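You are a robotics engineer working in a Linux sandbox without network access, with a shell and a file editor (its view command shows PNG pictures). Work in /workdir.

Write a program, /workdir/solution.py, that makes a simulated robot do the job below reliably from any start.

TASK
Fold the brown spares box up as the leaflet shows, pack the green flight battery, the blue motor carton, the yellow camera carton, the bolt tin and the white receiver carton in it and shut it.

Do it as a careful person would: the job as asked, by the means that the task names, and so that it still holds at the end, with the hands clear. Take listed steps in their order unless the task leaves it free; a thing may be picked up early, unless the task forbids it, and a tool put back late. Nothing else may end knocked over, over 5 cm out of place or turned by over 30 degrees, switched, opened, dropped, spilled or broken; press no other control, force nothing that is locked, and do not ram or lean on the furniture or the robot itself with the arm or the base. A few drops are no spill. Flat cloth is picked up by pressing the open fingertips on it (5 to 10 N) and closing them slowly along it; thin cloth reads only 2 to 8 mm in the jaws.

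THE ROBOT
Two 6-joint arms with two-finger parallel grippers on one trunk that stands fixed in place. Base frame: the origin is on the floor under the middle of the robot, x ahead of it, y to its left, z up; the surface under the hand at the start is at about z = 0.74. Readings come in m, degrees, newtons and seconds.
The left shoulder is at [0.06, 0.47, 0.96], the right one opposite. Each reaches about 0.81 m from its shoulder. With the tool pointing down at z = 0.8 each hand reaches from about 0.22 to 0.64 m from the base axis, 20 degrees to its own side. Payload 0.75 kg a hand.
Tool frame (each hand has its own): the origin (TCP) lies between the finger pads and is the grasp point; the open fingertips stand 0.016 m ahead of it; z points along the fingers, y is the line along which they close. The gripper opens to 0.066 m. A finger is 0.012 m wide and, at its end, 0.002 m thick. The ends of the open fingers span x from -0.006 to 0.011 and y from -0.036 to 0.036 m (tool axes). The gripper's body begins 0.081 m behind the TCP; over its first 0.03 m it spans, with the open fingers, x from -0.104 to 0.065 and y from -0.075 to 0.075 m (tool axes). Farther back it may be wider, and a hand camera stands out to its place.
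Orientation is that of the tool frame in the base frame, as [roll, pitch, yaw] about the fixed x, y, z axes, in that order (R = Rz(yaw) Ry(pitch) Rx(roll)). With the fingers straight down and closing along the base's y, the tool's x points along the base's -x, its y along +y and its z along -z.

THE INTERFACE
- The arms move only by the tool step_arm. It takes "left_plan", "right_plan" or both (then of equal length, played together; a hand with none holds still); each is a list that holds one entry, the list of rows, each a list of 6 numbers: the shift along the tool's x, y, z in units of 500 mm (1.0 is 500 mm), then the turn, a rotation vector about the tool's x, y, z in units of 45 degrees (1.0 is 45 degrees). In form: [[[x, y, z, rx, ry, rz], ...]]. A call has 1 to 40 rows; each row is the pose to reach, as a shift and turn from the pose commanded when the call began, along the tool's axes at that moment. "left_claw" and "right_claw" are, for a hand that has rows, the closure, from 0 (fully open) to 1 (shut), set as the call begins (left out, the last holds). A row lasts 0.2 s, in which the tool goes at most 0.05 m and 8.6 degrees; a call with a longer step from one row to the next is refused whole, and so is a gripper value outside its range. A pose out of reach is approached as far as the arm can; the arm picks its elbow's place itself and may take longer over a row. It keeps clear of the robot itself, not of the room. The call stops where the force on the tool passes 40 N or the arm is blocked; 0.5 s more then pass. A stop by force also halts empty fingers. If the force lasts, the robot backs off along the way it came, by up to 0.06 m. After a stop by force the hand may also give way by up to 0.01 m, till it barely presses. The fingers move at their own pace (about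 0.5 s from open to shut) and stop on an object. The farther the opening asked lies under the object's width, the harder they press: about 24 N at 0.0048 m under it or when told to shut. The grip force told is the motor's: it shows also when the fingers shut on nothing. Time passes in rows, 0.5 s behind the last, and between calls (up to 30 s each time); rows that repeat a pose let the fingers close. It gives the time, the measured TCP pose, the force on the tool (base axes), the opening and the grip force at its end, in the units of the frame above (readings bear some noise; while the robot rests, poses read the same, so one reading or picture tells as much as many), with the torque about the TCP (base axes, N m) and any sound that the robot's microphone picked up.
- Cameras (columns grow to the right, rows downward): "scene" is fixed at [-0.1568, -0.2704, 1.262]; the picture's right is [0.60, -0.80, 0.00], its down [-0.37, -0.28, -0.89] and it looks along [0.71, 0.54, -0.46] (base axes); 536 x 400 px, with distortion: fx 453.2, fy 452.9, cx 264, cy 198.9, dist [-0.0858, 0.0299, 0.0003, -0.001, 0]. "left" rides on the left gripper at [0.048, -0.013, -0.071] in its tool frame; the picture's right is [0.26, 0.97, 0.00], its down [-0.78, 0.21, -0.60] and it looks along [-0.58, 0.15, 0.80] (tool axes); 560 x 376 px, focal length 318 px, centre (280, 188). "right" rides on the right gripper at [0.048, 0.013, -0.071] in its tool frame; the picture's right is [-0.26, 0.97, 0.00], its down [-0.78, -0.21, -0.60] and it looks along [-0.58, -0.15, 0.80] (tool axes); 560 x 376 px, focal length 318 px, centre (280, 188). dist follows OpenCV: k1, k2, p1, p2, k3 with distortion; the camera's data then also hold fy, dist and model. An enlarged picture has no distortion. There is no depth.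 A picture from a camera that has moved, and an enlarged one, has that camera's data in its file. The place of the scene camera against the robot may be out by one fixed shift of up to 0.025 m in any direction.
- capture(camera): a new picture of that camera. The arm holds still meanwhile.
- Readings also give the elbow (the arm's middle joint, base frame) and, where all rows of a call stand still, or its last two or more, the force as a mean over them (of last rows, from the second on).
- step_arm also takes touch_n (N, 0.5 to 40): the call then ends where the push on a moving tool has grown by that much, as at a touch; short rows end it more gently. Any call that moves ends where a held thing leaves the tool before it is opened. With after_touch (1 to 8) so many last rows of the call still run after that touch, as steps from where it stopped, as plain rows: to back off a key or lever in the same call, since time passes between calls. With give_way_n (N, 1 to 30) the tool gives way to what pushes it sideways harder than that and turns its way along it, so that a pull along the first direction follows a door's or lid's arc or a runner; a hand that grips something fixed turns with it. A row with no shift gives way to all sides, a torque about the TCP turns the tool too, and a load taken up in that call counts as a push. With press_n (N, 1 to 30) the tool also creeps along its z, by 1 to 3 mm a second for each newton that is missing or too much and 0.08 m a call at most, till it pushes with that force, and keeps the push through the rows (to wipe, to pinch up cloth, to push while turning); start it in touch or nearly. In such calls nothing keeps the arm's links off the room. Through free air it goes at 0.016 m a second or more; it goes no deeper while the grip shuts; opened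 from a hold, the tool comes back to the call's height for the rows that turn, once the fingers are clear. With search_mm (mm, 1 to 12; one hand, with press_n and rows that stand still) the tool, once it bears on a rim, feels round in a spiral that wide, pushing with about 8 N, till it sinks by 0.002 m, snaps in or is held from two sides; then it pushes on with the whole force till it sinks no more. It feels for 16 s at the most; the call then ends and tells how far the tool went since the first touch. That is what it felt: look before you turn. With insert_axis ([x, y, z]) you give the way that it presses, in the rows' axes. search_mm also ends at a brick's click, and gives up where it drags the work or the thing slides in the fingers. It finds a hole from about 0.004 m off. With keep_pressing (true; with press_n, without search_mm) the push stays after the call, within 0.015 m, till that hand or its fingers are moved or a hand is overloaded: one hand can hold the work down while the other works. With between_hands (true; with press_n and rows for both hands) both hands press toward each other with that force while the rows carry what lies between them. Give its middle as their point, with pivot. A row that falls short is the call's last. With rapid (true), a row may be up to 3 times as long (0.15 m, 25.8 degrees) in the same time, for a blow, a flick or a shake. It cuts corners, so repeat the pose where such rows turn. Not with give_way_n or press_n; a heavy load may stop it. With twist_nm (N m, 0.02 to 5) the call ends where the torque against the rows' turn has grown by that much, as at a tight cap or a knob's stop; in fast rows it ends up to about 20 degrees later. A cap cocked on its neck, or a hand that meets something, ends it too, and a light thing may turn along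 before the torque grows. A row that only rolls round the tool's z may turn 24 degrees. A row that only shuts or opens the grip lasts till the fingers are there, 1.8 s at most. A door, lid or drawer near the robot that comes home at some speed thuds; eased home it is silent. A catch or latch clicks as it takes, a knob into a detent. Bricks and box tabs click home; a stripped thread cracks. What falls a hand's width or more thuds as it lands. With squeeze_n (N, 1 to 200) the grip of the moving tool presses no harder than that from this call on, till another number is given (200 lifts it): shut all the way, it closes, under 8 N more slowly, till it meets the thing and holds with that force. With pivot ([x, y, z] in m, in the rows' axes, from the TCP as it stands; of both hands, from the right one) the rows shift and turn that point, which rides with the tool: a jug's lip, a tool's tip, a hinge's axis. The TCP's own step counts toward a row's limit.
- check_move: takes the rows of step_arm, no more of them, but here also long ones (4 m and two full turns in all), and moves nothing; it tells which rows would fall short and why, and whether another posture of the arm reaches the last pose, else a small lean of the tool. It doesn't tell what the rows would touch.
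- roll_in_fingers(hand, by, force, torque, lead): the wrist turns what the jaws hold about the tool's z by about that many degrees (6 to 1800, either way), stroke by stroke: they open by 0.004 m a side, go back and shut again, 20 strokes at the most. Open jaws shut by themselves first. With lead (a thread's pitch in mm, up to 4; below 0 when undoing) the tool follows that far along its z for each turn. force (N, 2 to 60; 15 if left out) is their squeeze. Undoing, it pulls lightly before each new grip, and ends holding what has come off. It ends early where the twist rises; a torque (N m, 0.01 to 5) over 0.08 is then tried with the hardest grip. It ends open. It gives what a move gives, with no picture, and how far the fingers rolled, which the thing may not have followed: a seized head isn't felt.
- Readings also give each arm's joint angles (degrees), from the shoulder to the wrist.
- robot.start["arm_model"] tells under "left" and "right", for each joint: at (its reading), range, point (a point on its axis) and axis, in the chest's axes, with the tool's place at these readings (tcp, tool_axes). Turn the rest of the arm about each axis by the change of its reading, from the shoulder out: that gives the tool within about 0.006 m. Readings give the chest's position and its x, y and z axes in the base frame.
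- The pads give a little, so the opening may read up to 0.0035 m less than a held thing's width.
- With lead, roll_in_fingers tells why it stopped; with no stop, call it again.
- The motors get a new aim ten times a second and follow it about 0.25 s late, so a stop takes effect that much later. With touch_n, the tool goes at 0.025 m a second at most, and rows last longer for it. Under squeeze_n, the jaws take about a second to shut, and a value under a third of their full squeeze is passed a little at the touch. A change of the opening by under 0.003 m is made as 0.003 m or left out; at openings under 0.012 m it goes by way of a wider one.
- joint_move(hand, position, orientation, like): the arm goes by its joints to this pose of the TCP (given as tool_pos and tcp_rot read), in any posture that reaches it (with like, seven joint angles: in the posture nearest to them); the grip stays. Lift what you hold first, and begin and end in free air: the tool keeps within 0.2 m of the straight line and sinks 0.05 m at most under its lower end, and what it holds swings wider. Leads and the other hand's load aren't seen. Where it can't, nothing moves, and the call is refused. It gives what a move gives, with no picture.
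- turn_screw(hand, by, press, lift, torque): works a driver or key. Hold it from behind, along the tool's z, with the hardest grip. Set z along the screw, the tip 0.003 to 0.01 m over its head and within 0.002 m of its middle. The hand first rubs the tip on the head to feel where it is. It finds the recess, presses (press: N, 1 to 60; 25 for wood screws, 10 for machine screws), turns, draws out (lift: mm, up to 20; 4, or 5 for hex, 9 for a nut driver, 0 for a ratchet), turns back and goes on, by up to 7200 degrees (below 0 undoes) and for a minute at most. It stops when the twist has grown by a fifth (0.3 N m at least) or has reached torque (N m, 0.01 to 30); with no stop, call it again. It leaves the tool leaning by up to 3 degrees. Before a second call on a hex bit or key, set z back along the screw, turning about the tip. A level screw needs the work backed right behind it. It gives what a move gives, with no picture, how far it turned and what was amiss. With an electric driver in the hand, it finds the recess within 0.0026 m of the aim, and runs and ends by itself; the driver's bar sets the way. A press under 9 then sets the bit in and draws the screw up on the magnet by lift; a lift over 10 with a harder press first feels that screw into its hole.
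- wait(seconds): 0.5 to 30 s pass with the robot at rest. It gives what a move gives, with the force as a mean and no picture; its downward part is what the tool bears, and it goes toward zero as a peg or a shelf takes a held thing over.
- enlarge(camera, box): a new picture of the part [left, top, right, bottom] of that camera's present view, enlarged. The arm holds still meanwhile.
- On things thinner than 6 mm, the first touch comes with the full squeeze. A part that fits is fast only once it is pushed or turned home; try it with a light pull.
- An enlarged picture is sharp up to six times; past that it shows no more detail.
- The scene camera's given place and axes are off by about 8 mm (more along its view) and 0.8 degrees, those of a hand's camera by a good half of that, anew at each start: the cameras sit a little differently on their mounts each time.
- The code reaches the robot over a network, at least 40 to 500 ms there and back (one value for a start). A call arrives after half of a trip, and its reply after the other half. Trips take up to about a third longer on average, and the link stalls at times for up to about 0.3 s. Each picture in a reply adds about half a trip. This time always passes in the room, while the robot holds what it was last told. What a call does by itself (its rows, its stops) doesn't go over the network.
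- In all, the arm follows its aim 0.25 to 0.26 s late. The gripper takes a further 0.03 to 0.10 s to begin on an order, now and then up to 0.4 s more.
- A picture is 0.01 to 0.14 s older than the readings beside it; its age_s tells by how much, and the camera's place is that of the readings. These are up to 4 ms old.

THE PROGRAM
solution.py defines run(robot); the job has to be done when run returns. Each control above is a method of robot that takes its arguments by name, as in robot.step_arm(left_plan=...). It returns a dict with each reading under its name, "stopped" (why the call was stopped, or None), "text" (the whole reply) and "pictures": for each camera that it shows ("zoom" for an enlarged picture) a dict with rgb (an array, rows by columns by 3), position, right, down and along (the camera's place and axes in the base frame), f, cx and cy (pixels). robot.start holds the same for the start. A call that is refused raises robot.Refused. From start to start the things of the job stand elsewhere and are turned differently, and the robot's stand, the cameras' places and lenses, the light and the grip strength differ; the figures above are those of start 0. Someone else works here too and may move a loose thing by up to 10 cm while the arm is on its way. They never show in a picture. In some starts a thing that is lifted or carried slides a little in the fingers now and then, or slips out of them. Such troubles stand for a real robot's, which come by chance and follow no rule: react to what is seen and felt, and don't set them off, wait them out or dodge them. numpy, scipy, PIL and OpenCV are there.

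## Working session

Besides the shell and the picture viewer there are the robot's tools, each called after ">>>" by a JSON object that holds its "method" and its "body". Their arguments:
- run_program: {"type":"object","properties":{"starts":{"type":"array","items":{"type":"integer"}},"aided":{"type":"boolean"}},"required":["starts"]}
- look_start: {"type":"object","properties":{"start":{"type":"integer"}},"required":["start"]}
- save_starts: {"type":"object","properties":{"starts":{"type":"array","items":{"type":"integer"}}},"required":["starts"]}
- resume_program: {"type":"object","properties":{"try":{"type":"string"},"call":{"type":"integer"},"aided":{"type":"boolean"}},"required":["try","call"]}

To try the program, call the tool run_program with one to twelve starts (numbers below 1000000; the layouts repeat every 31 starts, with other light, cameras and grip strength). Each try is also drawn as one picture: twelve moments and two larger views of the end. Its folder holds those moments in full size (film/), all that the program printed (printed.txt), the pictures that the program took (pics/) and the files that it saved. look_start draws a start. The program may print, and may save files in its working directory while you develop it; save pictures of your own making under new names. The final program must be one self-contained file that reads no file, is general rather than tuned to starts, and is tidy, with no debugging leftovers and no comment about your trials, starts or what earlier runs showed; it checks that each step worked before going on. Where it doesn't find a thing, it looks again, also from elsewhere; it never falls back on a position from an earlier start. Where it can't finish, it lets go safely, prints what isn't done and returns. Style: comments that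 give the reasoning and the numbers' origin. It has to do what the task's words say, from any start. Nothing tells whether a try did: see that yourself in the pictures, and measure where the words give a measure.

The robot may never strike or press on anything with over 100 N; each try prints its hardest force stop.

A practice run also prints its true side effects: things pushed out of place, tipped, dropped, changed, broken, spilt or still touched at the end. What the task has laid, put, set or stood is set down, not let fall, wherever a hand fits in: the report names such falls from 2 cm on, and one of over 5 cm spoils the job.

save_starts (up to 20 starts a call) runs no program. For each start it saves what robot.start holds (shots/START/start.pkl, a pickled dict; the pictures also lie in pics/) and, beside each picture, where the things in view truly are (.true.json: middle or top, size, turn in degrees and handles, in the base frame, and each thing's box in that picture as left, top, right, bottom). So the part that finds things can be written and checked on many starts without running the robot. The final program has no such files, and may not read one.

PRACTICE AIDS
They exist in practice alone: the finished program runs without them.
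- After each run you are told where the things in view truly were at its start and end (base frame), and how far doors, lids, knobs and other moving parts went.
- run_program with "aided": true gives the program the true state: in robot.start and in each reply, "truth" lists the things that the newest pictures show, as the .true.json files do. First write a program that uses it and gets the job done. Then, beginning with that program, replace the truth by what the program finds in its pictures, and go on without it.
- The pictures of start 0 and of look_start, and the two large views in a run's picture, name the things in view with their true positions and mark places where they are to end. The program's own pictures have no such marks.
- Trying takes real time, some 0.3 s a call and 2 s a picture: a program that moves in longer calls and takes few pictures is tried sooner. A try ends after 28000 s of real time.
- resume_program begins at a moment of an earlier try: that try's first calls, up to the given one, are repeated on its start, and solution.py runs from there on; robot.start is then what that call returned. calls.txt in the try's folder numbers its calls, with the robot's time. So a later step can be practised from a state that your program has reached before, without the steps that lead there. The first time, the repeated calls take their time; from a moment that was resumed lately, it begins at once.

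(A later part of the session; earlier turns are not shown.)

>>> {"method": "run_program", "body": {"starts": [1,20,24,26], "aided": true}}

```text
start 1: the program ran to its end; ended at 146 s after 58 calls; force stops 0; side effects: none; picture: runs/069_start1/film.png
truly, at the start (base frame, m): brown spares box middle [0.386, 0.277, 0.741], turned 167.0 degrees; green flight battery middle [0.452, -0.177, 0.76], turned -77.0 degrees; brown spares box inside top [0.386, 0.275, 0.743], turned 167.0 degrees; blue motor carton middle [0.322, -0.189, 0.759], turned -76.0 degrees; yellow camera carton middle [0.396, -0.227, 0.759], turned -85.0 degrees; bolt tin middle [0.521, -0.212, 0.756], turned -80.0 degrees; white receiver carton middle [0.553, -0.141, 0.756], turned -86.0 degrees; brown spares box lid flap middle [0.307, -0.051, 0.741], turned to 0.0 degrees (shut 90.0, open 0.0); picking board middle [0.44, -0.192, 0.743], turned -80.0 degrees; brown spares box back wall middle [0.359, 0.163, 0.741], turned to -0.0 degrees (shut 90.0, open 0.0); brown spares box right back ear middle [0.24, 0.192, 0.741], turned to 0.0 degrees (shut 90.0, open 0.0); brown spares box lid middle [0.332, 0.054, 0.741], turned to -0.0 degrees (shut 90.0, open 0.0); brown spares box left lid wing middle [0.441, 0.024, 0.741], turned to 0.0 degrees (shut 90.0, open 0.0); brown spares box right lid wing middle [0.223, 0.077, 0.741], turned to 0.0 degrees (shut 90.0, open 0.0); brown spares box right side middle [0.267, 0.305, 0.741], turned to -0.0 degrees (shut 90.0, open 0.0); video goggles middle [0.414, -0.39, 0.766], turned -90.0 degrees
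truly, at the end (base frame, m): brown spares box middle [0.386, 0.277, 0.741], turned 167.0 degrees; green flight battery middle [0.452, -0.177, 0.76], turned -77.0 degrees; brown spares box inside top [0.386, 0.275, 0.743], turned 167.0 degrees; blue motor carton middle [0.322, -0.189, 0.759], turned -76.0 degrees; yellow camera carton middle [0.396, -0.227, 0.759], turned -85.0 degrees; bolt tin middle [0.521, -0.212, 0.756], turned -80.0 degrees; white receiver carton middle [0.553, -0.141, 0.756], turned -86.0 degrees; folded orange t-shirt middle [0.444, 0.682, 0.771], turned -89.0 degrees; folded orange t-shirt middle [0.452, 0.687, 0.75], turned -91.0 degrees; brown spares box inner wall middle [0.427, 0.446, 0.741], turned to -0.0 degrees (shut 90.0, open 0.0); brown spares box left front ear middle [0.532, 0.362, 0.741], turned to -0.0 degrees (shut 90.0, open 0.0); brown spares box wall top middle [0.42, 0.419, 0.741], turned to -0.0 degrees (shut 90.0, open 0.0); brown spares box front wall middle [0.413, 0.391, 0.741], turned to -0.0 degrees (shut 90.0, open 0.0); orange club t-shirt middle [0.778, 0.67, 0.775], its own corners (two of the hem, then the upper outer ends) [[0.697, 0.674, 0.742], [0.773, 0.693, 0.741], [0.794, 0.572, 0.741], [0.717, 0.743, 0.743]], the middle of its top edge [0.869, 0.617, 0.742], 17% lying open; brown spares box right front ear middle [0.295, 0.419, 0.741], turned to -0.0 degrees (shut 90.0, open 0.0); brown spares box left side middle [0.505, 0.248, 0.741], turned to 0.0 degrees (shut 90.0, open 0.0)
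truly, parts that move: brown spares box lid flap turns from 90 (shut) to 0 (open) degrees: 0 at the start, 0 to 0 on the way, 0 at the end; brown spares box back wall turns from 90 (shut) to 0 (open) degrees: -0 at the start, -0 to -0 on the way, -0 at the end; brown spares box right back ear turns from 90 (shut) to 0 (open) degrees: 0 at the start, 0 to 0 on the way, 0 at the end; brown spares box lid turns from 90 (shut) to 0 (open) degrees: -0 at the start, -0 to -0 on the way, -0 at the end; brown spares box left lid wing turns from 90 (shut) to 0 (open) degrees: 0 at the start, 0 to 0 on the way, 0 at the end; brown spares box right lid wing turns from 90 (shut) to 0 (open) degrees: 0 at the start, 0 to 0 on the way, 0 at the end; brown spares box right side turns from 90 (shut) to 0 (open) degrees: -0 at the start, -0 to -0 on the way, -0 at the end; brown spares box inner wall turns from 90 (shut) to 0 (open) degrees: -0 at the start, -0 to -0 on the way, -0 at the end

start 20: the program ran to its end; ended at 541 s after 275 calls; force stops 2, the hardest at 52 N; side effects: spares box front is still touched; spares box inner is still touched; spares box lid is still touched; spares box flap is still touched; picture: runs/069_start20/film.png
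truly, at the start (base frame, m): brown spares box middle [0.528, 0.352, 0.741], turned 155.0 degrees; green flight battery middle [0.488, -0.131, 0.76], turned -94.0 degrees; brown spares box inside top [0.527, 0.351, 0.743], turned 155.0 degrees; blue motor carton middle [0.36, -0.104, 0.759], turned -93.0 degrees; yellow camera carton middle [0.42, -0.162, 0.759], turned -102.0 degrees; bolt tin middle [0.544, -0.185, 0.756], turned -97.0 degrees; white receiver carton middle [0.595, -0.126, 0.756], turned -103.0 degrees; brown spares box right lid wing middle [0.329, 0.188, 0.741], turned to 0.0 degrees (shut 90.0, open 0.0); brown spares box lid middle [0.432, 0.144, 0.741], turned to 0.0 degrees (shut 90.0, open 0.0); brown spares box lid flap middle [0.387, 0.046, 0.741], turned to 0.0 degrees (shut 90.0, open 0.0); brown spares box right back ear middle [0.368, 0.297, 0.741], turned to 0.0 degrees (shut 90.0, open 0.0); brown spares box back wall middle [0.479, 0.246, 0.741], turned to -0.0 degrees (shut 90.0, open 0.0); brown spares box left lid wing middle [0.532, 0.094, 0.741], turned to 0.0 degrees (shut 90.0, open 0.0); picking board middle [0.472, -0.142, 0.743], turned -97.0 degrees; video goggles middle [0.414, -0.34, 0.766], turned -90.0 degrees; brown spares box left back ear middle [0.59, 0.195, 0.741], turned to 0.0 degrees (shut 90.0, open 0.0)
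truly, at the end (base frame, m): brown spares box middle [0.375, 0.325, 0.741], turned -179.0 degrees; green flight battery middle [0.488, -0.131, 0.76], turned -94.0 degrees; brown spares box inside top [0.375, 0.323, 0.743], turned -179.0 degrees; blue motor carton middle [0.36, -0.104, 0.759], turned -93.0 degrees; yellow camera carton middle [0.42, -0.162, 0.759], turned -102.0 degrees; bolt tin middle [0.544, -0.185, 0.756], turned -97.0 degrees; white receiver carton middle [0.595, -0.126, 0.756], turned -103.0 degrees; brown spares box inner wall middle [0.374, 0.389, 0.801], turned to 80.0 degrees (shut 90.0, open 0.0); brown spares box lid flap middle [0.38, -0.012, 0.741], turned to -0.0 degrees (shut 90.0, open 0.0); brown spares box front wall middle [0.373, 0.415, 0.767], turned to 91.5 degrees (shut 90.0, open 0.0); brown spares box left front ear middle [0.453, 0.401, 0.774], turned to 116.8 degrees (shut 90.0, open 0.0); brown spares box right front ear middle [0.3, 0.408, 0.773], turned to 97.4 degrees (shut 90.0, open 0.0); brown spares box lid middle [0.378, 0.095, 0.741], turned to -0.0 degrees (shut 90.0, open 0.0); brown spares box left side middle [0.479, 0.326, 0.766], turned to 71.7 degrees (shut 90.0, open 0.0); brown spares box left lid wing middle [0.49, 0.094, 0.742], turned to 0.2 degrees (shut 90.0, open 0.0); brown spares box right side middle [0.272, 0.323, 0.767], turned to 77.0 degrees (shut 90.0, open 0.0)
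truly, parts that move: brown spares box right lid wing turns from 90 (shut) to 0 (open) degrees: 0 at the start, 0 to 0.2 on the way, 0.2 at the end; brown spares box lid turns from 90 (shut) to 0 (open) degrees: 0 at the start, 0 to 0.1 on the way, -0 at the end; brown spares box lid flap turns from 90 (shut) to 0 (open) degrees: 0 at the start, -0.1 to 0 on the way, -0 at the end; brown spares box right back ear turns from 90 (shut) to 0 (open) degrees: 0 at the start, -11.5 to 0.6 on the way, 0.6 at the end; brown spares box back wall turns from 90 (shut) to 0 (open) degrees: -0 at the start, -0.2 to 0.5 on the way, -0 at the end; brown spares box left lid wing turns from 90 (shut) to 0 (open) degrees: 0 at the start, 0 to 0.2 on the way, 0.2 at the end; brown spares box left back ear turns from 90 (shut) to 0 (open) degrees: 0 at the start, 0 to 0.4 on the way, 0.3 at the end; brown spares box right side turns from 90 (shut) to 0 (open) degrees: 0 at the start, -0.1 to 142.7 on the way, 77 at the end
fold the left side up: stopped in row 1 (left hand): the force on the tool passed its limit at 40 N (the readings are from after the stop); the commanded pose is now the measured one

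start 24: the program ran to its end; ended at 625 s after 317 calls; force stops 3, the hardest at 58 N; side effects: spares box front is still touched; spares box inner is still touched; spares box lid is still touched; spares box flap is still touched; picture: runs/069_start24/film.png
truly, at the start (base frame, m): brown spares box middle [0.415, 0.201, 0.741], turned 169.0 degrees; green flight battery middle [0.404, -0.264, 0.76], turned 88.0 degrees; brown spares box inside top [0.415, 0.199, 0.743], turned 169.0 degrees; blue motor carton middle [0.533, -0.286, 0.759], turned 89.0 degrees; yellow camera carton middle [0.471, -0.231, 0.759], turned 80.0 degrees; bolt tin middle [0.346, -0.213, 0.756], turned 85.0 degrees; white receiver carton middle [0.297, -0.273, 0.756], turned 79.0 degrees; picking board middle [0.419, -0.253, 0.743], turned 85.0 degrees; brown spares box lid flap middle [0.353, -0.13, 0.741], turned to 0.0 degrees (shut 90.0, open 0.0); brown spares box back wall middle [0.393, 0.085, 0.741], turned to -0.0 degrees (shut 90.0, open 0.0); brown spares box right back ear middle [0.274, 0.108, 0.741], turned to 0.0 degrees (shut 90.0, open 0.0); brown spares box left lid wing middle [0.482, -0.048, 0.741], turned to 0.0 degrees (shut 90.0, open 0.0); brown spares box lid middle [0.373, -0.025, 0.741], turned to 0.0 degrees (shut 90.0, open 0.0); brown spares box right side middle [0.295, 0.223, 0.741], turned to 0.0 degrees (shut 90.0, open 0.0); brown spares box right lid wing middle [0.262, -0.007, 0.741], turned to 0.0 degrees (shut 90.0, open 0.0); brown spares box left back ear middle [0.513, 0.064, 0.741], turned to 0.0 degrees (shut 90.0, open 0.0)
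truly, at the end (base frame, m): brown spares box middle [0.407, 0.243, 0.741], turned -179.0 degrees; green flight battery middle [0.404, -0.264, 0.76], turned 88.0 degrees; brown spares box inside top [0.407, 0.241, 0.743], turned -179.0 degrees; blue motor carton middle [0.533, -0.286, 0.759], turned 89.0 degrees; yellow camera carton middle [0.471, -0.231, 0.759], turned 80.0 degrees; bolt tin middle [0.346, -0.213, 0.756], turned 85.0 degrees; white receiver carton middle [0.297, -0.273, 0.756], turned 79.0 degrees; brown spares box inner wall middle [0.406, 0.309, 0.799], turned to 86.8 degrees (shut 90.0, open 0.0); brown spares box lid flap middle [0.412, -0.094, 0.741], turned to -0.0 degrees (shut 90.0, open 0.0); brown spares box wall top middle [0.405, 0.334, 0.796], turned to 3.2 degrees (shut 90.0, open 0.0); brown spares box front wall middle [0.405, 0.334, 0.767], turned to 89.7 degrees (shut 90.0, open 0.0); brown spares box left front ear middle [0.478, 0.332, 0.772], turned to 89.5 degrees (shut 90.0, open 0.0); brown spares box right front ear middle [0.331, 0.323, 0.773], turned to 102.8 degrees (shut 90.0, open 0.0); brown spares box lid middle [0.41, 0.013, 0.741], turned to -0.0 degrees (shut 90.0, open 0.0); brown spares box left side middle [0.508, 0.244, 0.767], turned to 78.3 degrees (shut 90.0, open 0.0); brown spares box right side middle [0.304, 0.241, 0.767], turned to 77.3 degrees (shut 90.0, open 0.0)
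truly, parts that move: brown spares box lid flap turns from 90 (shut) to 0 (open) degrees: 0 at the start, 0 to 0.4 on the way, -0 at the end; brown spares box back wall turns from 90 (shut) to 0 (open) degrees: -0 at the start, -0 to 0.3 on the way, -0 at the end; brown spares box right back ear turns from 90 (shut) to 0 (open) degrees: 0 at the start, -13.6 to 0.3 on the way, 0.2 at the end; brown spares box left lid wing turns from 90 (shut) to 0 (open) degrees: 0 at the start, 0 to 0.2 on the way, 0.1 at the end; brown spares box lid turns from 90 (shut) to 0 (open) degrees: 0 at the start, -0.1 to 0.2 on the way, -0 at the end; brown spares box right side turns from 90 (shut) to 0 (open) degrees: 0 at the start, -0.1 to 143.4 on the way, 77.3 at the end; brown spares box right lid wing turns from 90 (shut) to 0 (open) degrees: 0 at the start, 0 to 0.2 on the way, 0.2 at the end; brown spares box left back ear turns from 90 (shut) to 0 (open) degrees: 0 at the start, -10.9 to 0.5 on the way, 0.5 at the end
fold the right side up: stopped in row 2 (left hand): the force on the tool passed its limit at 46 N (the readings are from after the stop); the commanded pose is now the measured one
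fold the right side up: stopped in row 1 (left hand): the force on the tool passed its limit at 40 N (the readings are from after the stop); the commanded pose is now the measured one

start 26: the program ran to its end; ended at 611 s after 326 calls; force stops 3, the hardest at 54 N; side effects: spares box front is still touched; spares box inner is still touched; spares box lid is still touched; picture: runs/069_start26/film.png
truly, at the start (base frame, m): brown spares box middle [0.469, 0.143, 0.741], turned 178.0 degrees; green flight battery middle [0.482, -0.302, 0.76], turned -91.0 degrees; brown spares box inside top [0.469, 0.141, 0.743], turned 178.0 degrees; blue motor carton middle [0.353, -0.281, 0.759], turned -90.0 degrees; yellow camera carton middle [0.415, -0.336, 0.759], turned -99.0 degrees; bolt tin middle [0.541, -0.352, 0.756], turned -94.0 degrees; white receiver carton middle [0.589, -0.291, 0.756], turned -100.0 degrees; picking board middle [0.467, -0.313, 0.743], turned -94.0 degrees; brown spares box right back ear middle [0.344, 0.03, 0.741], turned to 0.0 degrees (shut 90.0, open 0.0); purple antenna middle [0.539, -0.46, 0.773], turned -90.0 degrees; video goggles middle [0.414, -0.49, 0.766], turned -90.0 degrees; brown spares box lid flap middle [0.458, -0.194, 0.741], turned to 0.0 degrees (shut 90.0, open 0.0); brown spares box right lid wing middle [0.35, -0.086, 0.741], turned to 0.0 degrees (shut 90.0, open 0.0); brown spares box back wall middle [0.465, 0.025, 0.741], turned to -0.0 degrees (shut 90.0, open 0.0); brown spares box right side middle [0.347, 0.147, 0.741], turned to 0.0 degrees (shut 90.0, open 0.0); brown spares box lid middle [0.462, -0.086, 0.741], turned to 0.0 degrees (shut 90.0, open 0.0)
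truly, at the end (base frame, m): brown spares box middle [0.384, 0.24, 0.742], turned -174.0 degrees; green flight battery middle [0.482, -0.302, 0.76], turned -91.0 degrees; brown spares box inside top [0.384, 0.238, 0.743], turned -174.0 degrees; blue motor carton middle [0.353, -0.281, 0.759], turned -90.0 degrees; yellow camera carton middle [0.415, -0.336, 0.759], turned -99.0 degrees; bolt tin middle [0.541, -0.352, 0.756], turned -94.0 degrees; white receiver carton middle [0.589, -0.291, 0.756], turned -100.0 degrees; brown spares box wall top middle [0.374, 0.328, 0.796], turned to 4.8 degrees (shut 90.0, open 0.0); brown spares box inner wall middle [0.377, 0.303, 0.8], turned to 81.5 degrees (shut 90.0, open 0.0); brown spares box lid flap middle [0.42, -0.095, 0.742], turned to 1.2 degrees (shut 90.0, open 0.0); brown spares box front wall middle [0.374, 0.33, 0.767], turned to 92.2 degrees (shut 90.0, open 0.0); brown spares box left front ear middle [0.45, 0.326, 0.773], turned to 108.6 degrees (shut 90.0, open 0.0); brown spares box right front ear middle [0.301, 0.315, 0.773], turned to 99.5 degrees (shut 90.0, open 0.0); brown spares box lid middle [0.408, 0.012, 0.741], turned to -0.0 degrees (shut 90.0, open 0.0); brown spares box left side middle [0.486, 0.251, 0.767], turned to 76.6 degrees (shut 90.0, open 0.0); brown spares box left lid wing middle [0.52, 0.021, 0.742], turned to 0.2 degrees (shut 90.0, open 0.0)
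truly, parts that move: brown spares box right back ear turns from 90 (shut) to 0 (open) degrees: 0 at the start, -19.5 to 0.5 on the way, -4.6 at the end; brown spares box lid flap turns from 90 (shut) to 0 (open) degrees: 0 at the start, 0 to 1.3 on the way, 1.2 at the end; brown spares box right lid wing turns from 90 (shut) to 0 (open) degrees: 0 at the start, 0 to 0.3 on the way, 0.3 at the end; brown spares box back wall turns from 90 (shut) to 0 (open) degrees: -0 at the start, -0.2 to 0.1 on the way, -0 at the end; brown spares box right side turns from 90 (shut) to 0 (open) degrees: 0 at the start, -0.1 to 145.8 on the way, 82.2 at the end; brown spares box lid turns from 90 (shut) to 0 (open) degrees: 0 at the start, -0.1 to 13.1 on the way, -0 at the end; brown spares box left lid wing turns from 90 (shut) to 0 (open) degrees: 0 at the start, 0 to 0.2 on the way, 0.2 at the end; brown spares box inner wall turns from 90 (shut) to 0 (open) degrees: -0 at the start, -0 to 133.9 on the way, 81.5 at the end
fold the left side up: stopped in row 1 (left hand): the force on the tool passed its limit at 40 N (the readings are from after the stop); the commanded pose is now the measured one
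fold the inner wall up: stopped in row 1 (left hand): the force on the tool passed its limit at 44 N (the readings are from after the stop); the commanded pose is now the measured one
```

```bash
cd /workdir && cat > lg <<'E'
#!/bin/bash
# lg run start [from] [to]
sed 's/np.float64//g; s/  */ /g; s/stopped in //; s/the force on the tool passed its limit at//; s/(the readings.*//' /workdir/runs/$1_start$2/log.txt | cut -c1-${W:-150} | sed -n "${3:-1},${4:-\$}p"
E
chmod +x lg; ./lg 069 1; ./lg 069 20; ./lg 069 24 7 | grep -v CK; ./lg 069 26 7 | grep -v CK
```

```text
cal [7, 7] 0.71 [ 5. -4.7 2.2]
 35 97s spot blue 0.69 e [-0.5 -0.6 0. ] -5 @[ 322. -189. 759.] t0
 35 97s spot green 0.89 e [3.3 2.8 0. ] 2 @[ 452. -177. 760.] t0
 35 97s spot yellow 0.79 e [ 4.2 -1.2 0. ] 4 @[ 396. -227. 759.] t0
 35 97s spot white 0.00 
 35 97s spot bolt 0.96 e [2.9 2. 0. ] -10 @[ 521. -212. 756.] t0
 37 102s spot blue 0.00 e [229.5 -9.6 0. ] -17 @[ 322. -189. 759.] t0
 37 102s spot white 0.97 e [2.6 2.6 0. ] -1 @[ 553. -141. 756.] t0
 39 106s spot blue 0.70 e [1.5 2.4 0. ] -2 @[ 322. -189. 759.] t0
 41 110s spot blue 0.00 e [229.5 0.4 0. ] -17 @[ 322. -189. 759.] t0
 43 115s spot blue 0.00 e [-89.5 41.4 -6. ] -17 @[ 322. -189. 759.] t0
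 45 118s spot blue 0.00 e [70.5 41.4 -6. ] -17 @[ 322. -189. 759.] t0
 48 127s spot blue 0.00 e [-89.5 221.4 0. ] -17 @[ 322. -189. 759.] t0
 50 131s spot blue 0.00 e [ 70.5 221.4 0. ] -17 @[ 322. -189. 759.] t0
 52 134s spot blue 0.00 e [-89.5 401.4 0. ] -17 @[ 322. -189. 759.] t0
 54 138s spot blue 0.00 e [ 70.5 401.4 0. ] -17 @[ 322. -189. 759.] t0
 56 142s spot blue 0.00 e [-89.5 571.4 -6. ] -17 @[ 322. -189. 759.] t0
 58 145s spot blue 0.00 e [ 70.5 571.4 0. ] -17 @[ 322. -189. 759.] t0
FAILED Traceback (most recent call last):
 File "solution.py", line 1630, in run
 try: f(robot)
 ~^^^^^^^
 File "solution.py", line 1637, in run
 bench=begin(robot); survey(bench); save_map(bench); checkpoint('cal',bench)
 ~~~~~~^^^^^^^
 File "solution.py", line 1149, in survey
 bench.seek(GOODS)
 ~~~~~~~~~~^^^^^^^
 File "solution.py", line 1086, in seek
 raise Trouble(f"the {' and the '.join(sorted(missing))} could not be found")
<run_path>.Trouble: the blue motor carton could not be found

cal [7, 7] 0.53 [0.7 3.8 0.7]
 35 89s spot white 0.00 
 35 89s spot bolt 0.95 e [-4.8 -2. 0. ] 7 @[ 544. -185. 756.] t0
 35 89s spot yellow 0.91 e [-2.6 -0.8 0. ] 0 @[ 420. -162. 759.] t0
 35 89s spot blue 0.93 e [-4. 0.8 0. ] 3 @[ 360. -104. 759.] t0
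 35 89s spot green 0.82 e [-3.3 -0.4 0. ] 4 @[ 488. -131. 760.] t0
 37 95s spot white 0.96 e [-2.2 -2.5 0. ] 1 @[ 595. -126. 756.] t0
CK cal 38 100s
 best work at the left side -17 1 20 0
 40 104s fit 1.00 e -0,-0,-0.0 @529,356,156 RS 1/0
 felt [ 1.6 1.4 -1.2] -2.3
 60 136s fit 1.00 e -0,1,-0.1 @532,354,155 RS 25/22
 71 155s fit 1.00 e -0,1,-0.1 @531,354,155 RS 38/36
 87 180s fit 1.01 e -1,-0,0.2 @537,352,156 RS 65/65
 101 203s fit 0.91 e -1,-1,-0.7 @531,354,156 RS 76/76
 114 225s fit 0.92 e -2,-1,-0.7 @529,355,156 RS 80/79
CK s1 114 225s
 122 247s fit 1.00 e -1,-1,-0.5 @420,332,178 RS 79/79
CK sl 122 247s
 124 250s fit 0.97 e -0,-1,-0.5 @420,331,178 LS 1/0
 felt [ 1.2 1.2 -1.2] -2.6
 144 284s fit 0.98 e -1,0,-0.2 @419,330,178 LS 24/20
 156 306s fit 1.00 e -2,-0,0.2 @404,329,180 LS 35/33
 STOP 166 row 1 (left hand):  40 N 
 WITHDRAW left Stopped('row 1 (left hand):  40 N 
 171 333s fit 0.78 e -24,3,-0.2 @397,323,181 LS 101/67
CK s2 171 333s
 178 346s fit 0.98 e -1,0,-0.2 @374,325,181 LS 68/67 LFE 0/0
 187 369s fit 0.95 e -1,1,-0.5 @376,326,181 LS 67/67 LFE 76/77
 189 372s fit 0.78 e -0,0,-0.6 @375,326,181 RS 79/79 RFE 1/0
 198 398s fit 0.94 e -0,1,-0.6 @375,325,181 RS 80/80 RFE 76/77
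CK e 198 398s
 200 400s fit 0.92 e -1,0,-0.7 @376,326,181 IW -2/0?
 felt [ 1.3 1.2 -1.5] -2.6
 220 432s fit 0.82 e -1,1,-0.5 @376,326,181 IW 19/15
 231 452s fit 0.80 e -1,1,-0.4 @376,326,181 IW 29/26
 243 473s fit 0.80 e -1,1,-0.4 @376,326,181 IW 37/35
 259 501s fit 0.96 e -0,-0,-0.4 @375,327,181 IW 65/62
CK i 259 501s
 269 528s fit 0.97 e -1,-1,-0.4 @376,328,181 FW 40/38 IW 70/71
CK u 269 528s
 STOP 274 row 6 (left hand):  52 N 
FAILED ~~~~~~~~^^^^^^^^^^^^^^^^^^^^^^^^^^^^^^^^^^^^^^^^^^^^^^^^^^^^^^^^^^^^^^^^^^^^^^^^^^^^^^^
 File "solution.py", line 399, in move
 return self.play({arm: self.trace(arm, poses, step, about)},
 ~~~~~~~~~^^^^^^^^^^^^^^^^^^^^^^^^^^^^^^^^^^^^^^^^^^^^
 None if width is None else {arm: width}, **options)
 ^^^^^^^^^^^^^^^^^^^^^^^^^^^^^^^^^^^^^^^^^^^^^^^^^^^
 File "solution.py", line 379, in play
 raise (Slipped if "left the tool" in stopped else Stopped)(stopped)
<run_path>.Stopped: row 6 (left hand):  52 N 

 37 100s spot bolt 0.00 
 37 100s spot green 0.01 e [ 8. 6.2 -6. ] 35 @[ 404. -264. 760.] t0
 37 100s spot blue 0.59 e [-3. -4.3 0. ] -2 @[ 533. -286. 759.] t0
 37 100s spot white 0.62 e [217. -21.4 0. ] 17 @[ 297. -273. 756.] t0
 39 106s spot bolt 0.94 e [-2.7 -3.5 0. ] 5 @[ 346. -213. 756.] t0
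 39 106s spot green 0.85 e [-3. -6.8 0. ] 2 @[ 404. -264. 760.] t0
 39 106s spot blue 0.51 e [-5. -7.3 0. ] 10 @[ 533. -286. 759.] t0
 39 106s spot white 0.72 e [-3. -3.4 0. ] -1 @[ 297. -273. 756.] t0
 41 111s spot blue 0.79 e [-3. -3.3 0. ] 4 @[ 533. -286. 759.] t0
 41 111s spot white 0.21 e [91. 22.6 -6. ] -34 @[ 297. -273. 756.] t0
 43 117s spot white 0.52 e [258. 388.6 -6. ] 8 @[ 297. -273. 756.] t0
 45 120s spot white 0.56 e [286. 445.6 -6. ] 5 @[ 297. -273. 756.] t0
 48 129s spot white 0.48 e [263. 453.6 0. ] 41 @[ 297. -273. 756.] t0
 50 133s spot white 0.68 e [353. 428.6 -6. ] 17 @[ 297. -273. 756.] t0
 52 137s spot white 0.86 e [-20. 611.6 0. ] 11 @[ 297. -273. 756.] t0
 best work at the left side 1 1 10 0
 55 142s fit 0.72 e 2,-1,0.0 @413,207,169 RS -3/0
 felt [ 1.2 0.9 -1.8] -2.2
 75 172s fit 0.80 e 1,-4,-0.9 @414,210,169 RS 32/22
 STOP 84 row 2 (left hand):  46 N 
 WITHDRAW left Stopped('row 2 (left hand):  46 N 
 89 197s fit 0.91 e 0,-1,-0.2 @418,205,169 RS 44/42
 105 224s fit 1.00 e 1,1,-0.6 @421,199,169 RS 70/69
 STOP 115 row 1 (left hand):  40 N 
 WITHDRAW left Stopped('row 1 (left hand):  40 N 
 120 249s fit 0.84 e 15,19,-1.0 @425,179,167 RS 114/78
 128 268s fit 0.94 e 1,-2,-1.1 @421,261,178 RS 80/78
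 136 285s fit 1.00 e 1,-1,-0.4 @421,241,179 RS 80/78
 138 288s fit 1.00 e 1,-2,-0.3 @421,242,179 LS -4/0
 felt [-1.5 -1.1 -4.1] -2.9
 159 324s fit 0.98 e 1,0,-0.5 @412,242,180 LS 18/19
 170 344s fit 1.00 e -0,0,-0.5 @408,243,180 LS 35/34
 187 373s fit 0.95 e 1,1,-0.1 @404,243,180 LS 70/70
 201 398s fit 0.95 e 1,1,-0.9 @404,241,180 LS 79/80
 208 409s fit 1.00 e -0,1,-1.0 @405,243,180 LS 81/80 LFE 1/0
 217 432s fit 0.97 e 1,0,-0.9 @405,244,180 LS 81/80 LFE 74/78
 219 436s fit 0.93 e 0,-7,-1.2 @406,252,180 RS 79/77 RFE -1/0
 228 463s fit 0.98 e 2,-0,-1.1 @399,247,181 RS 80/78? RFE 66/68
 230 466s fit 0.96 e 2,-0,-1.1 @399,247,181 IW 1/-0?
 felt [-0.3 -0.6 -3.7] -2.4
 250 498s fit 1.00 e 0,-0,0.1 @401,247,181 IW 11/14
 261 518s fit 0.98 e 0,-0,-0.8 @401,247,181 IW 16/18
 272 537s fit 0.96 e 0,-0,-0.1 @401,247,181 IW 27/26
 284 557s fit 0.96 e 0,-1,-0.2 @401,247,181 IW 38/33
 300 584s fit 0.98 e 1,-1,0.1 @399,248,181 IW 65/62
 310 609s fit 0.82 e -2,-5,-0.8 @403,252,181 FW 46/36 IW 62/71
 STOP 316 row 7 (left hand):  58 N 
FAILED ~~~~~~~~^^^^^^^^^^^^^^^^^^^^^^^^^^^^^^^^^^^^^^^^^^^^^^^^^^^^^^^^^^^^^^^^^^^^^^^^^^^^^^^
 File "solution.py", line 399, in move
 return self.play({arm: self.trace(arm, poses, step, about)},
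 ~~~~~~~~~^^^^^^^^^^^^^^^^^^^^^^^^^^^^^^^^^^^^^^^^^^^^
 None if width is None else {arm: width}, **options)
 ^^^^^^^^^^^^^^^^^^^^^^^^^^^^^^^^^^^^^^^^^^^^^^^^^^^
 File "solution.py", line 379, in play
 raise (Slipped if "left the tool" in stopped else Stopped)(stopped)
<run_path>.Stopped: row 7 (left hand):  58 N 

 37 97s spot green 0.51 e [-2.2 -0.6 0. ] -5 @[ 482. -302. 760.] t0
 37 97s spot bolt 0.00 
 37 97s spot yellow 0.00 e [-30.1 6.1 -6. ] 6 @[ 415. -336. 759.] t0
 37 97s spot white 0.86 e [-0.3 1.8 0. ] -2 @[ 589. -291. 756.] t0
 37 97s spot blue 0.00 e [ 31.7 -49.1 -6. ] -3 @[ 353. -281. 759.] t0
 39 103s spot yellow 0.89 e [-0.1 0.1 0. ] 0 @[ 415. -336. 759.] t0
 39 103s spot bolt 0.00 
 39 103s spot blue 0.93 e [-3.3 1.9 0. ] 0 @[ 353. -281. 759.] t0
 39 103s spot green 0.85 e [-0.2 1.4 0. ] 4 @[ 482. -302. 760.] t0
 41 109s spot bolt 0.95 e [-2. -0.4 0. ] 4 @[ 541. -352. 756.] t0
 best work at the left side -21 1 -10 25
 best work at the right side 2 1 0 -25
 44 116s fit 0.72 e -1,2,-0.1 @476,140,178 RS 32/0
 best work at the right side 1 1 0 -25
 61 142s fit 1.00 e -1,0,-0.5 @479,140,177 RS 2/0
 best work at the right side 1 1 0 -25
 felt [ 1.9 2. -0.6] -2.6
 81 171s fit 1.00 e -0,1,-0.3 @481,139,178 RS 21/20
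 best work at the right side 0 1 0 -25
 92 190s fit 0.98 e -1,1,-0.3 @482,139,177 RS 33/34
 best work at the right side 0 1 0 -25
 111 220s fit 1.00 e -1,1,0.2 @489,137,177 RS 65/65
 best work at the right side -2 1 0 -25
 125 242s fit 0.75 e -1,1,-0.3 @486,137,177 RS 75/76
 best work at the right side -1 1 0 -25
 139 266s fit 0.78 e -1,12,-0.2 @483,128,178 RS 81/82
 147 284s fit 0.89 e -1,-0,-0.2 @421,249,182 RS 81/82
 155 301s fit 0.88 e -1,0,-0.5 @420,240,182 RS 81/82
 157 304s fit 0.98 e -1,-1,-0.3 @419,241,183 LS -1/0
 felt [ 1.6 1.9 -1.2] -2.8
 177 338s fit 1.00 e -1,-0,0.2 @415,240,183 LS 23/20
 188 358s fit 1.00 e -0,-1,0.4 @414,241,183 LS 35/35
 204 385s fit 1.00 e 1,-0,-0.3 @410,239,183 LS 67/67
 STOP 214 row 1 (left hand):  40 N 
 WITHDRAW left Stopped('row 1 (left hand):  40 N 
 219 411s fit 0.83 e -16,3,0.6 @408,235,185 LS 99/78
 226 422s fit 1.00 e 0,-0,0.6 @391,238,185 LS 78/77 LFE 0/-0
 235 445s fit 0.98 e 1,1,-0.5 @391,238,185 LS 78/78 LFE 76/77
 237 448s fit 0.94 e 0,1,-0.5 @393,238,185 RS 82/81 RFE -5/-4
 246 474s fit 1.02 e -1,2,-0.4 @394,238,185 RS 83/82 RFE 75/77
 248 477s fit 1.07 e -0,2,-0.4 @393,238,185 IW 4/-0
 felt [ 1.9 2. -0.6] -2.8
 STOP 265 row 1 (left hand):  44 N 
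 WITHDRAW left Stopped('row 1 (left hand):  44 N 
 271 511s fit 0.92 e 0,2,0.2 @386,237,187 IW 14/13
 282 530s fit 0.98 e 0,2,0.3 @386,237,187 IW 26/24
 293 549s fit 1.00 e 1,1,0.2 @386,238,187 IW 33/31
 310 575s fit 0.96 e 0,2,-0.1 @387,237,187 IW 64/62
 320 599s fit 0.81 e -3,-1,-0.2 @390,241,187 FW 43/38 IW 66/70
 STOP 325 row 5 (left hand):  54 N 
FAILED ~~~~~~~~^^^^^^^^^^^^^^^^^^^^^^^^^^^^^^^^^^^^^^^^^^^^^^^^^^^^^^^^^^^^^^^^^^^^^^^^^^^^^^^
 File "solution.py", line 399, in move
 return self.play({arm: self.trace(arm, poses, step, about)},
 ~~~~~~~~~^^^^^^^^^^^^^^^^^^^^^^^^^^^^^^^^^^^^^^^^^^^^
 None if width is None else {arm: width}, **options)
 ^^^^^^^^^^^^^^^^^^^^^^^^^^^^^^^^^^^^^^^^^^^^^^^^^^^
 File "solution.py", line 379, in play
 raise (Slipped if "left the tool" in stopped else Stopped)(stopped)
<run_path>.Stopped: row 5 (left hand):  54 N 
```

```bash
cd /workdir && wc -l src/*.py && cat parts.txt src/parts.txt 2>/dev/null; cat b
```

```text
  274 src/arm.py
  169 src/bench.py
   56 src/blank.py
   71 src/box.py
  405 src/fold.py
   87 src/goods.py
  134 src/kin.py
   34 src/lens.py
  110 src/pack.py
  164 src/see.py
   30 src/shut.py
   64 src/survey.py
  147 src/track.py
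 1745 total
src/kin.py src/lens.py src/arm.py src/see.py src/box.py src/track.py src/goods.py src/bench.py src/survey.py src/fold.py
#!/bin/bash
cd /workdir; python3 build.py $(cat parts.txt) exp/dev.py "$@"; python3 -c "import ast;ast.parse(open('solution.py').read())"
```

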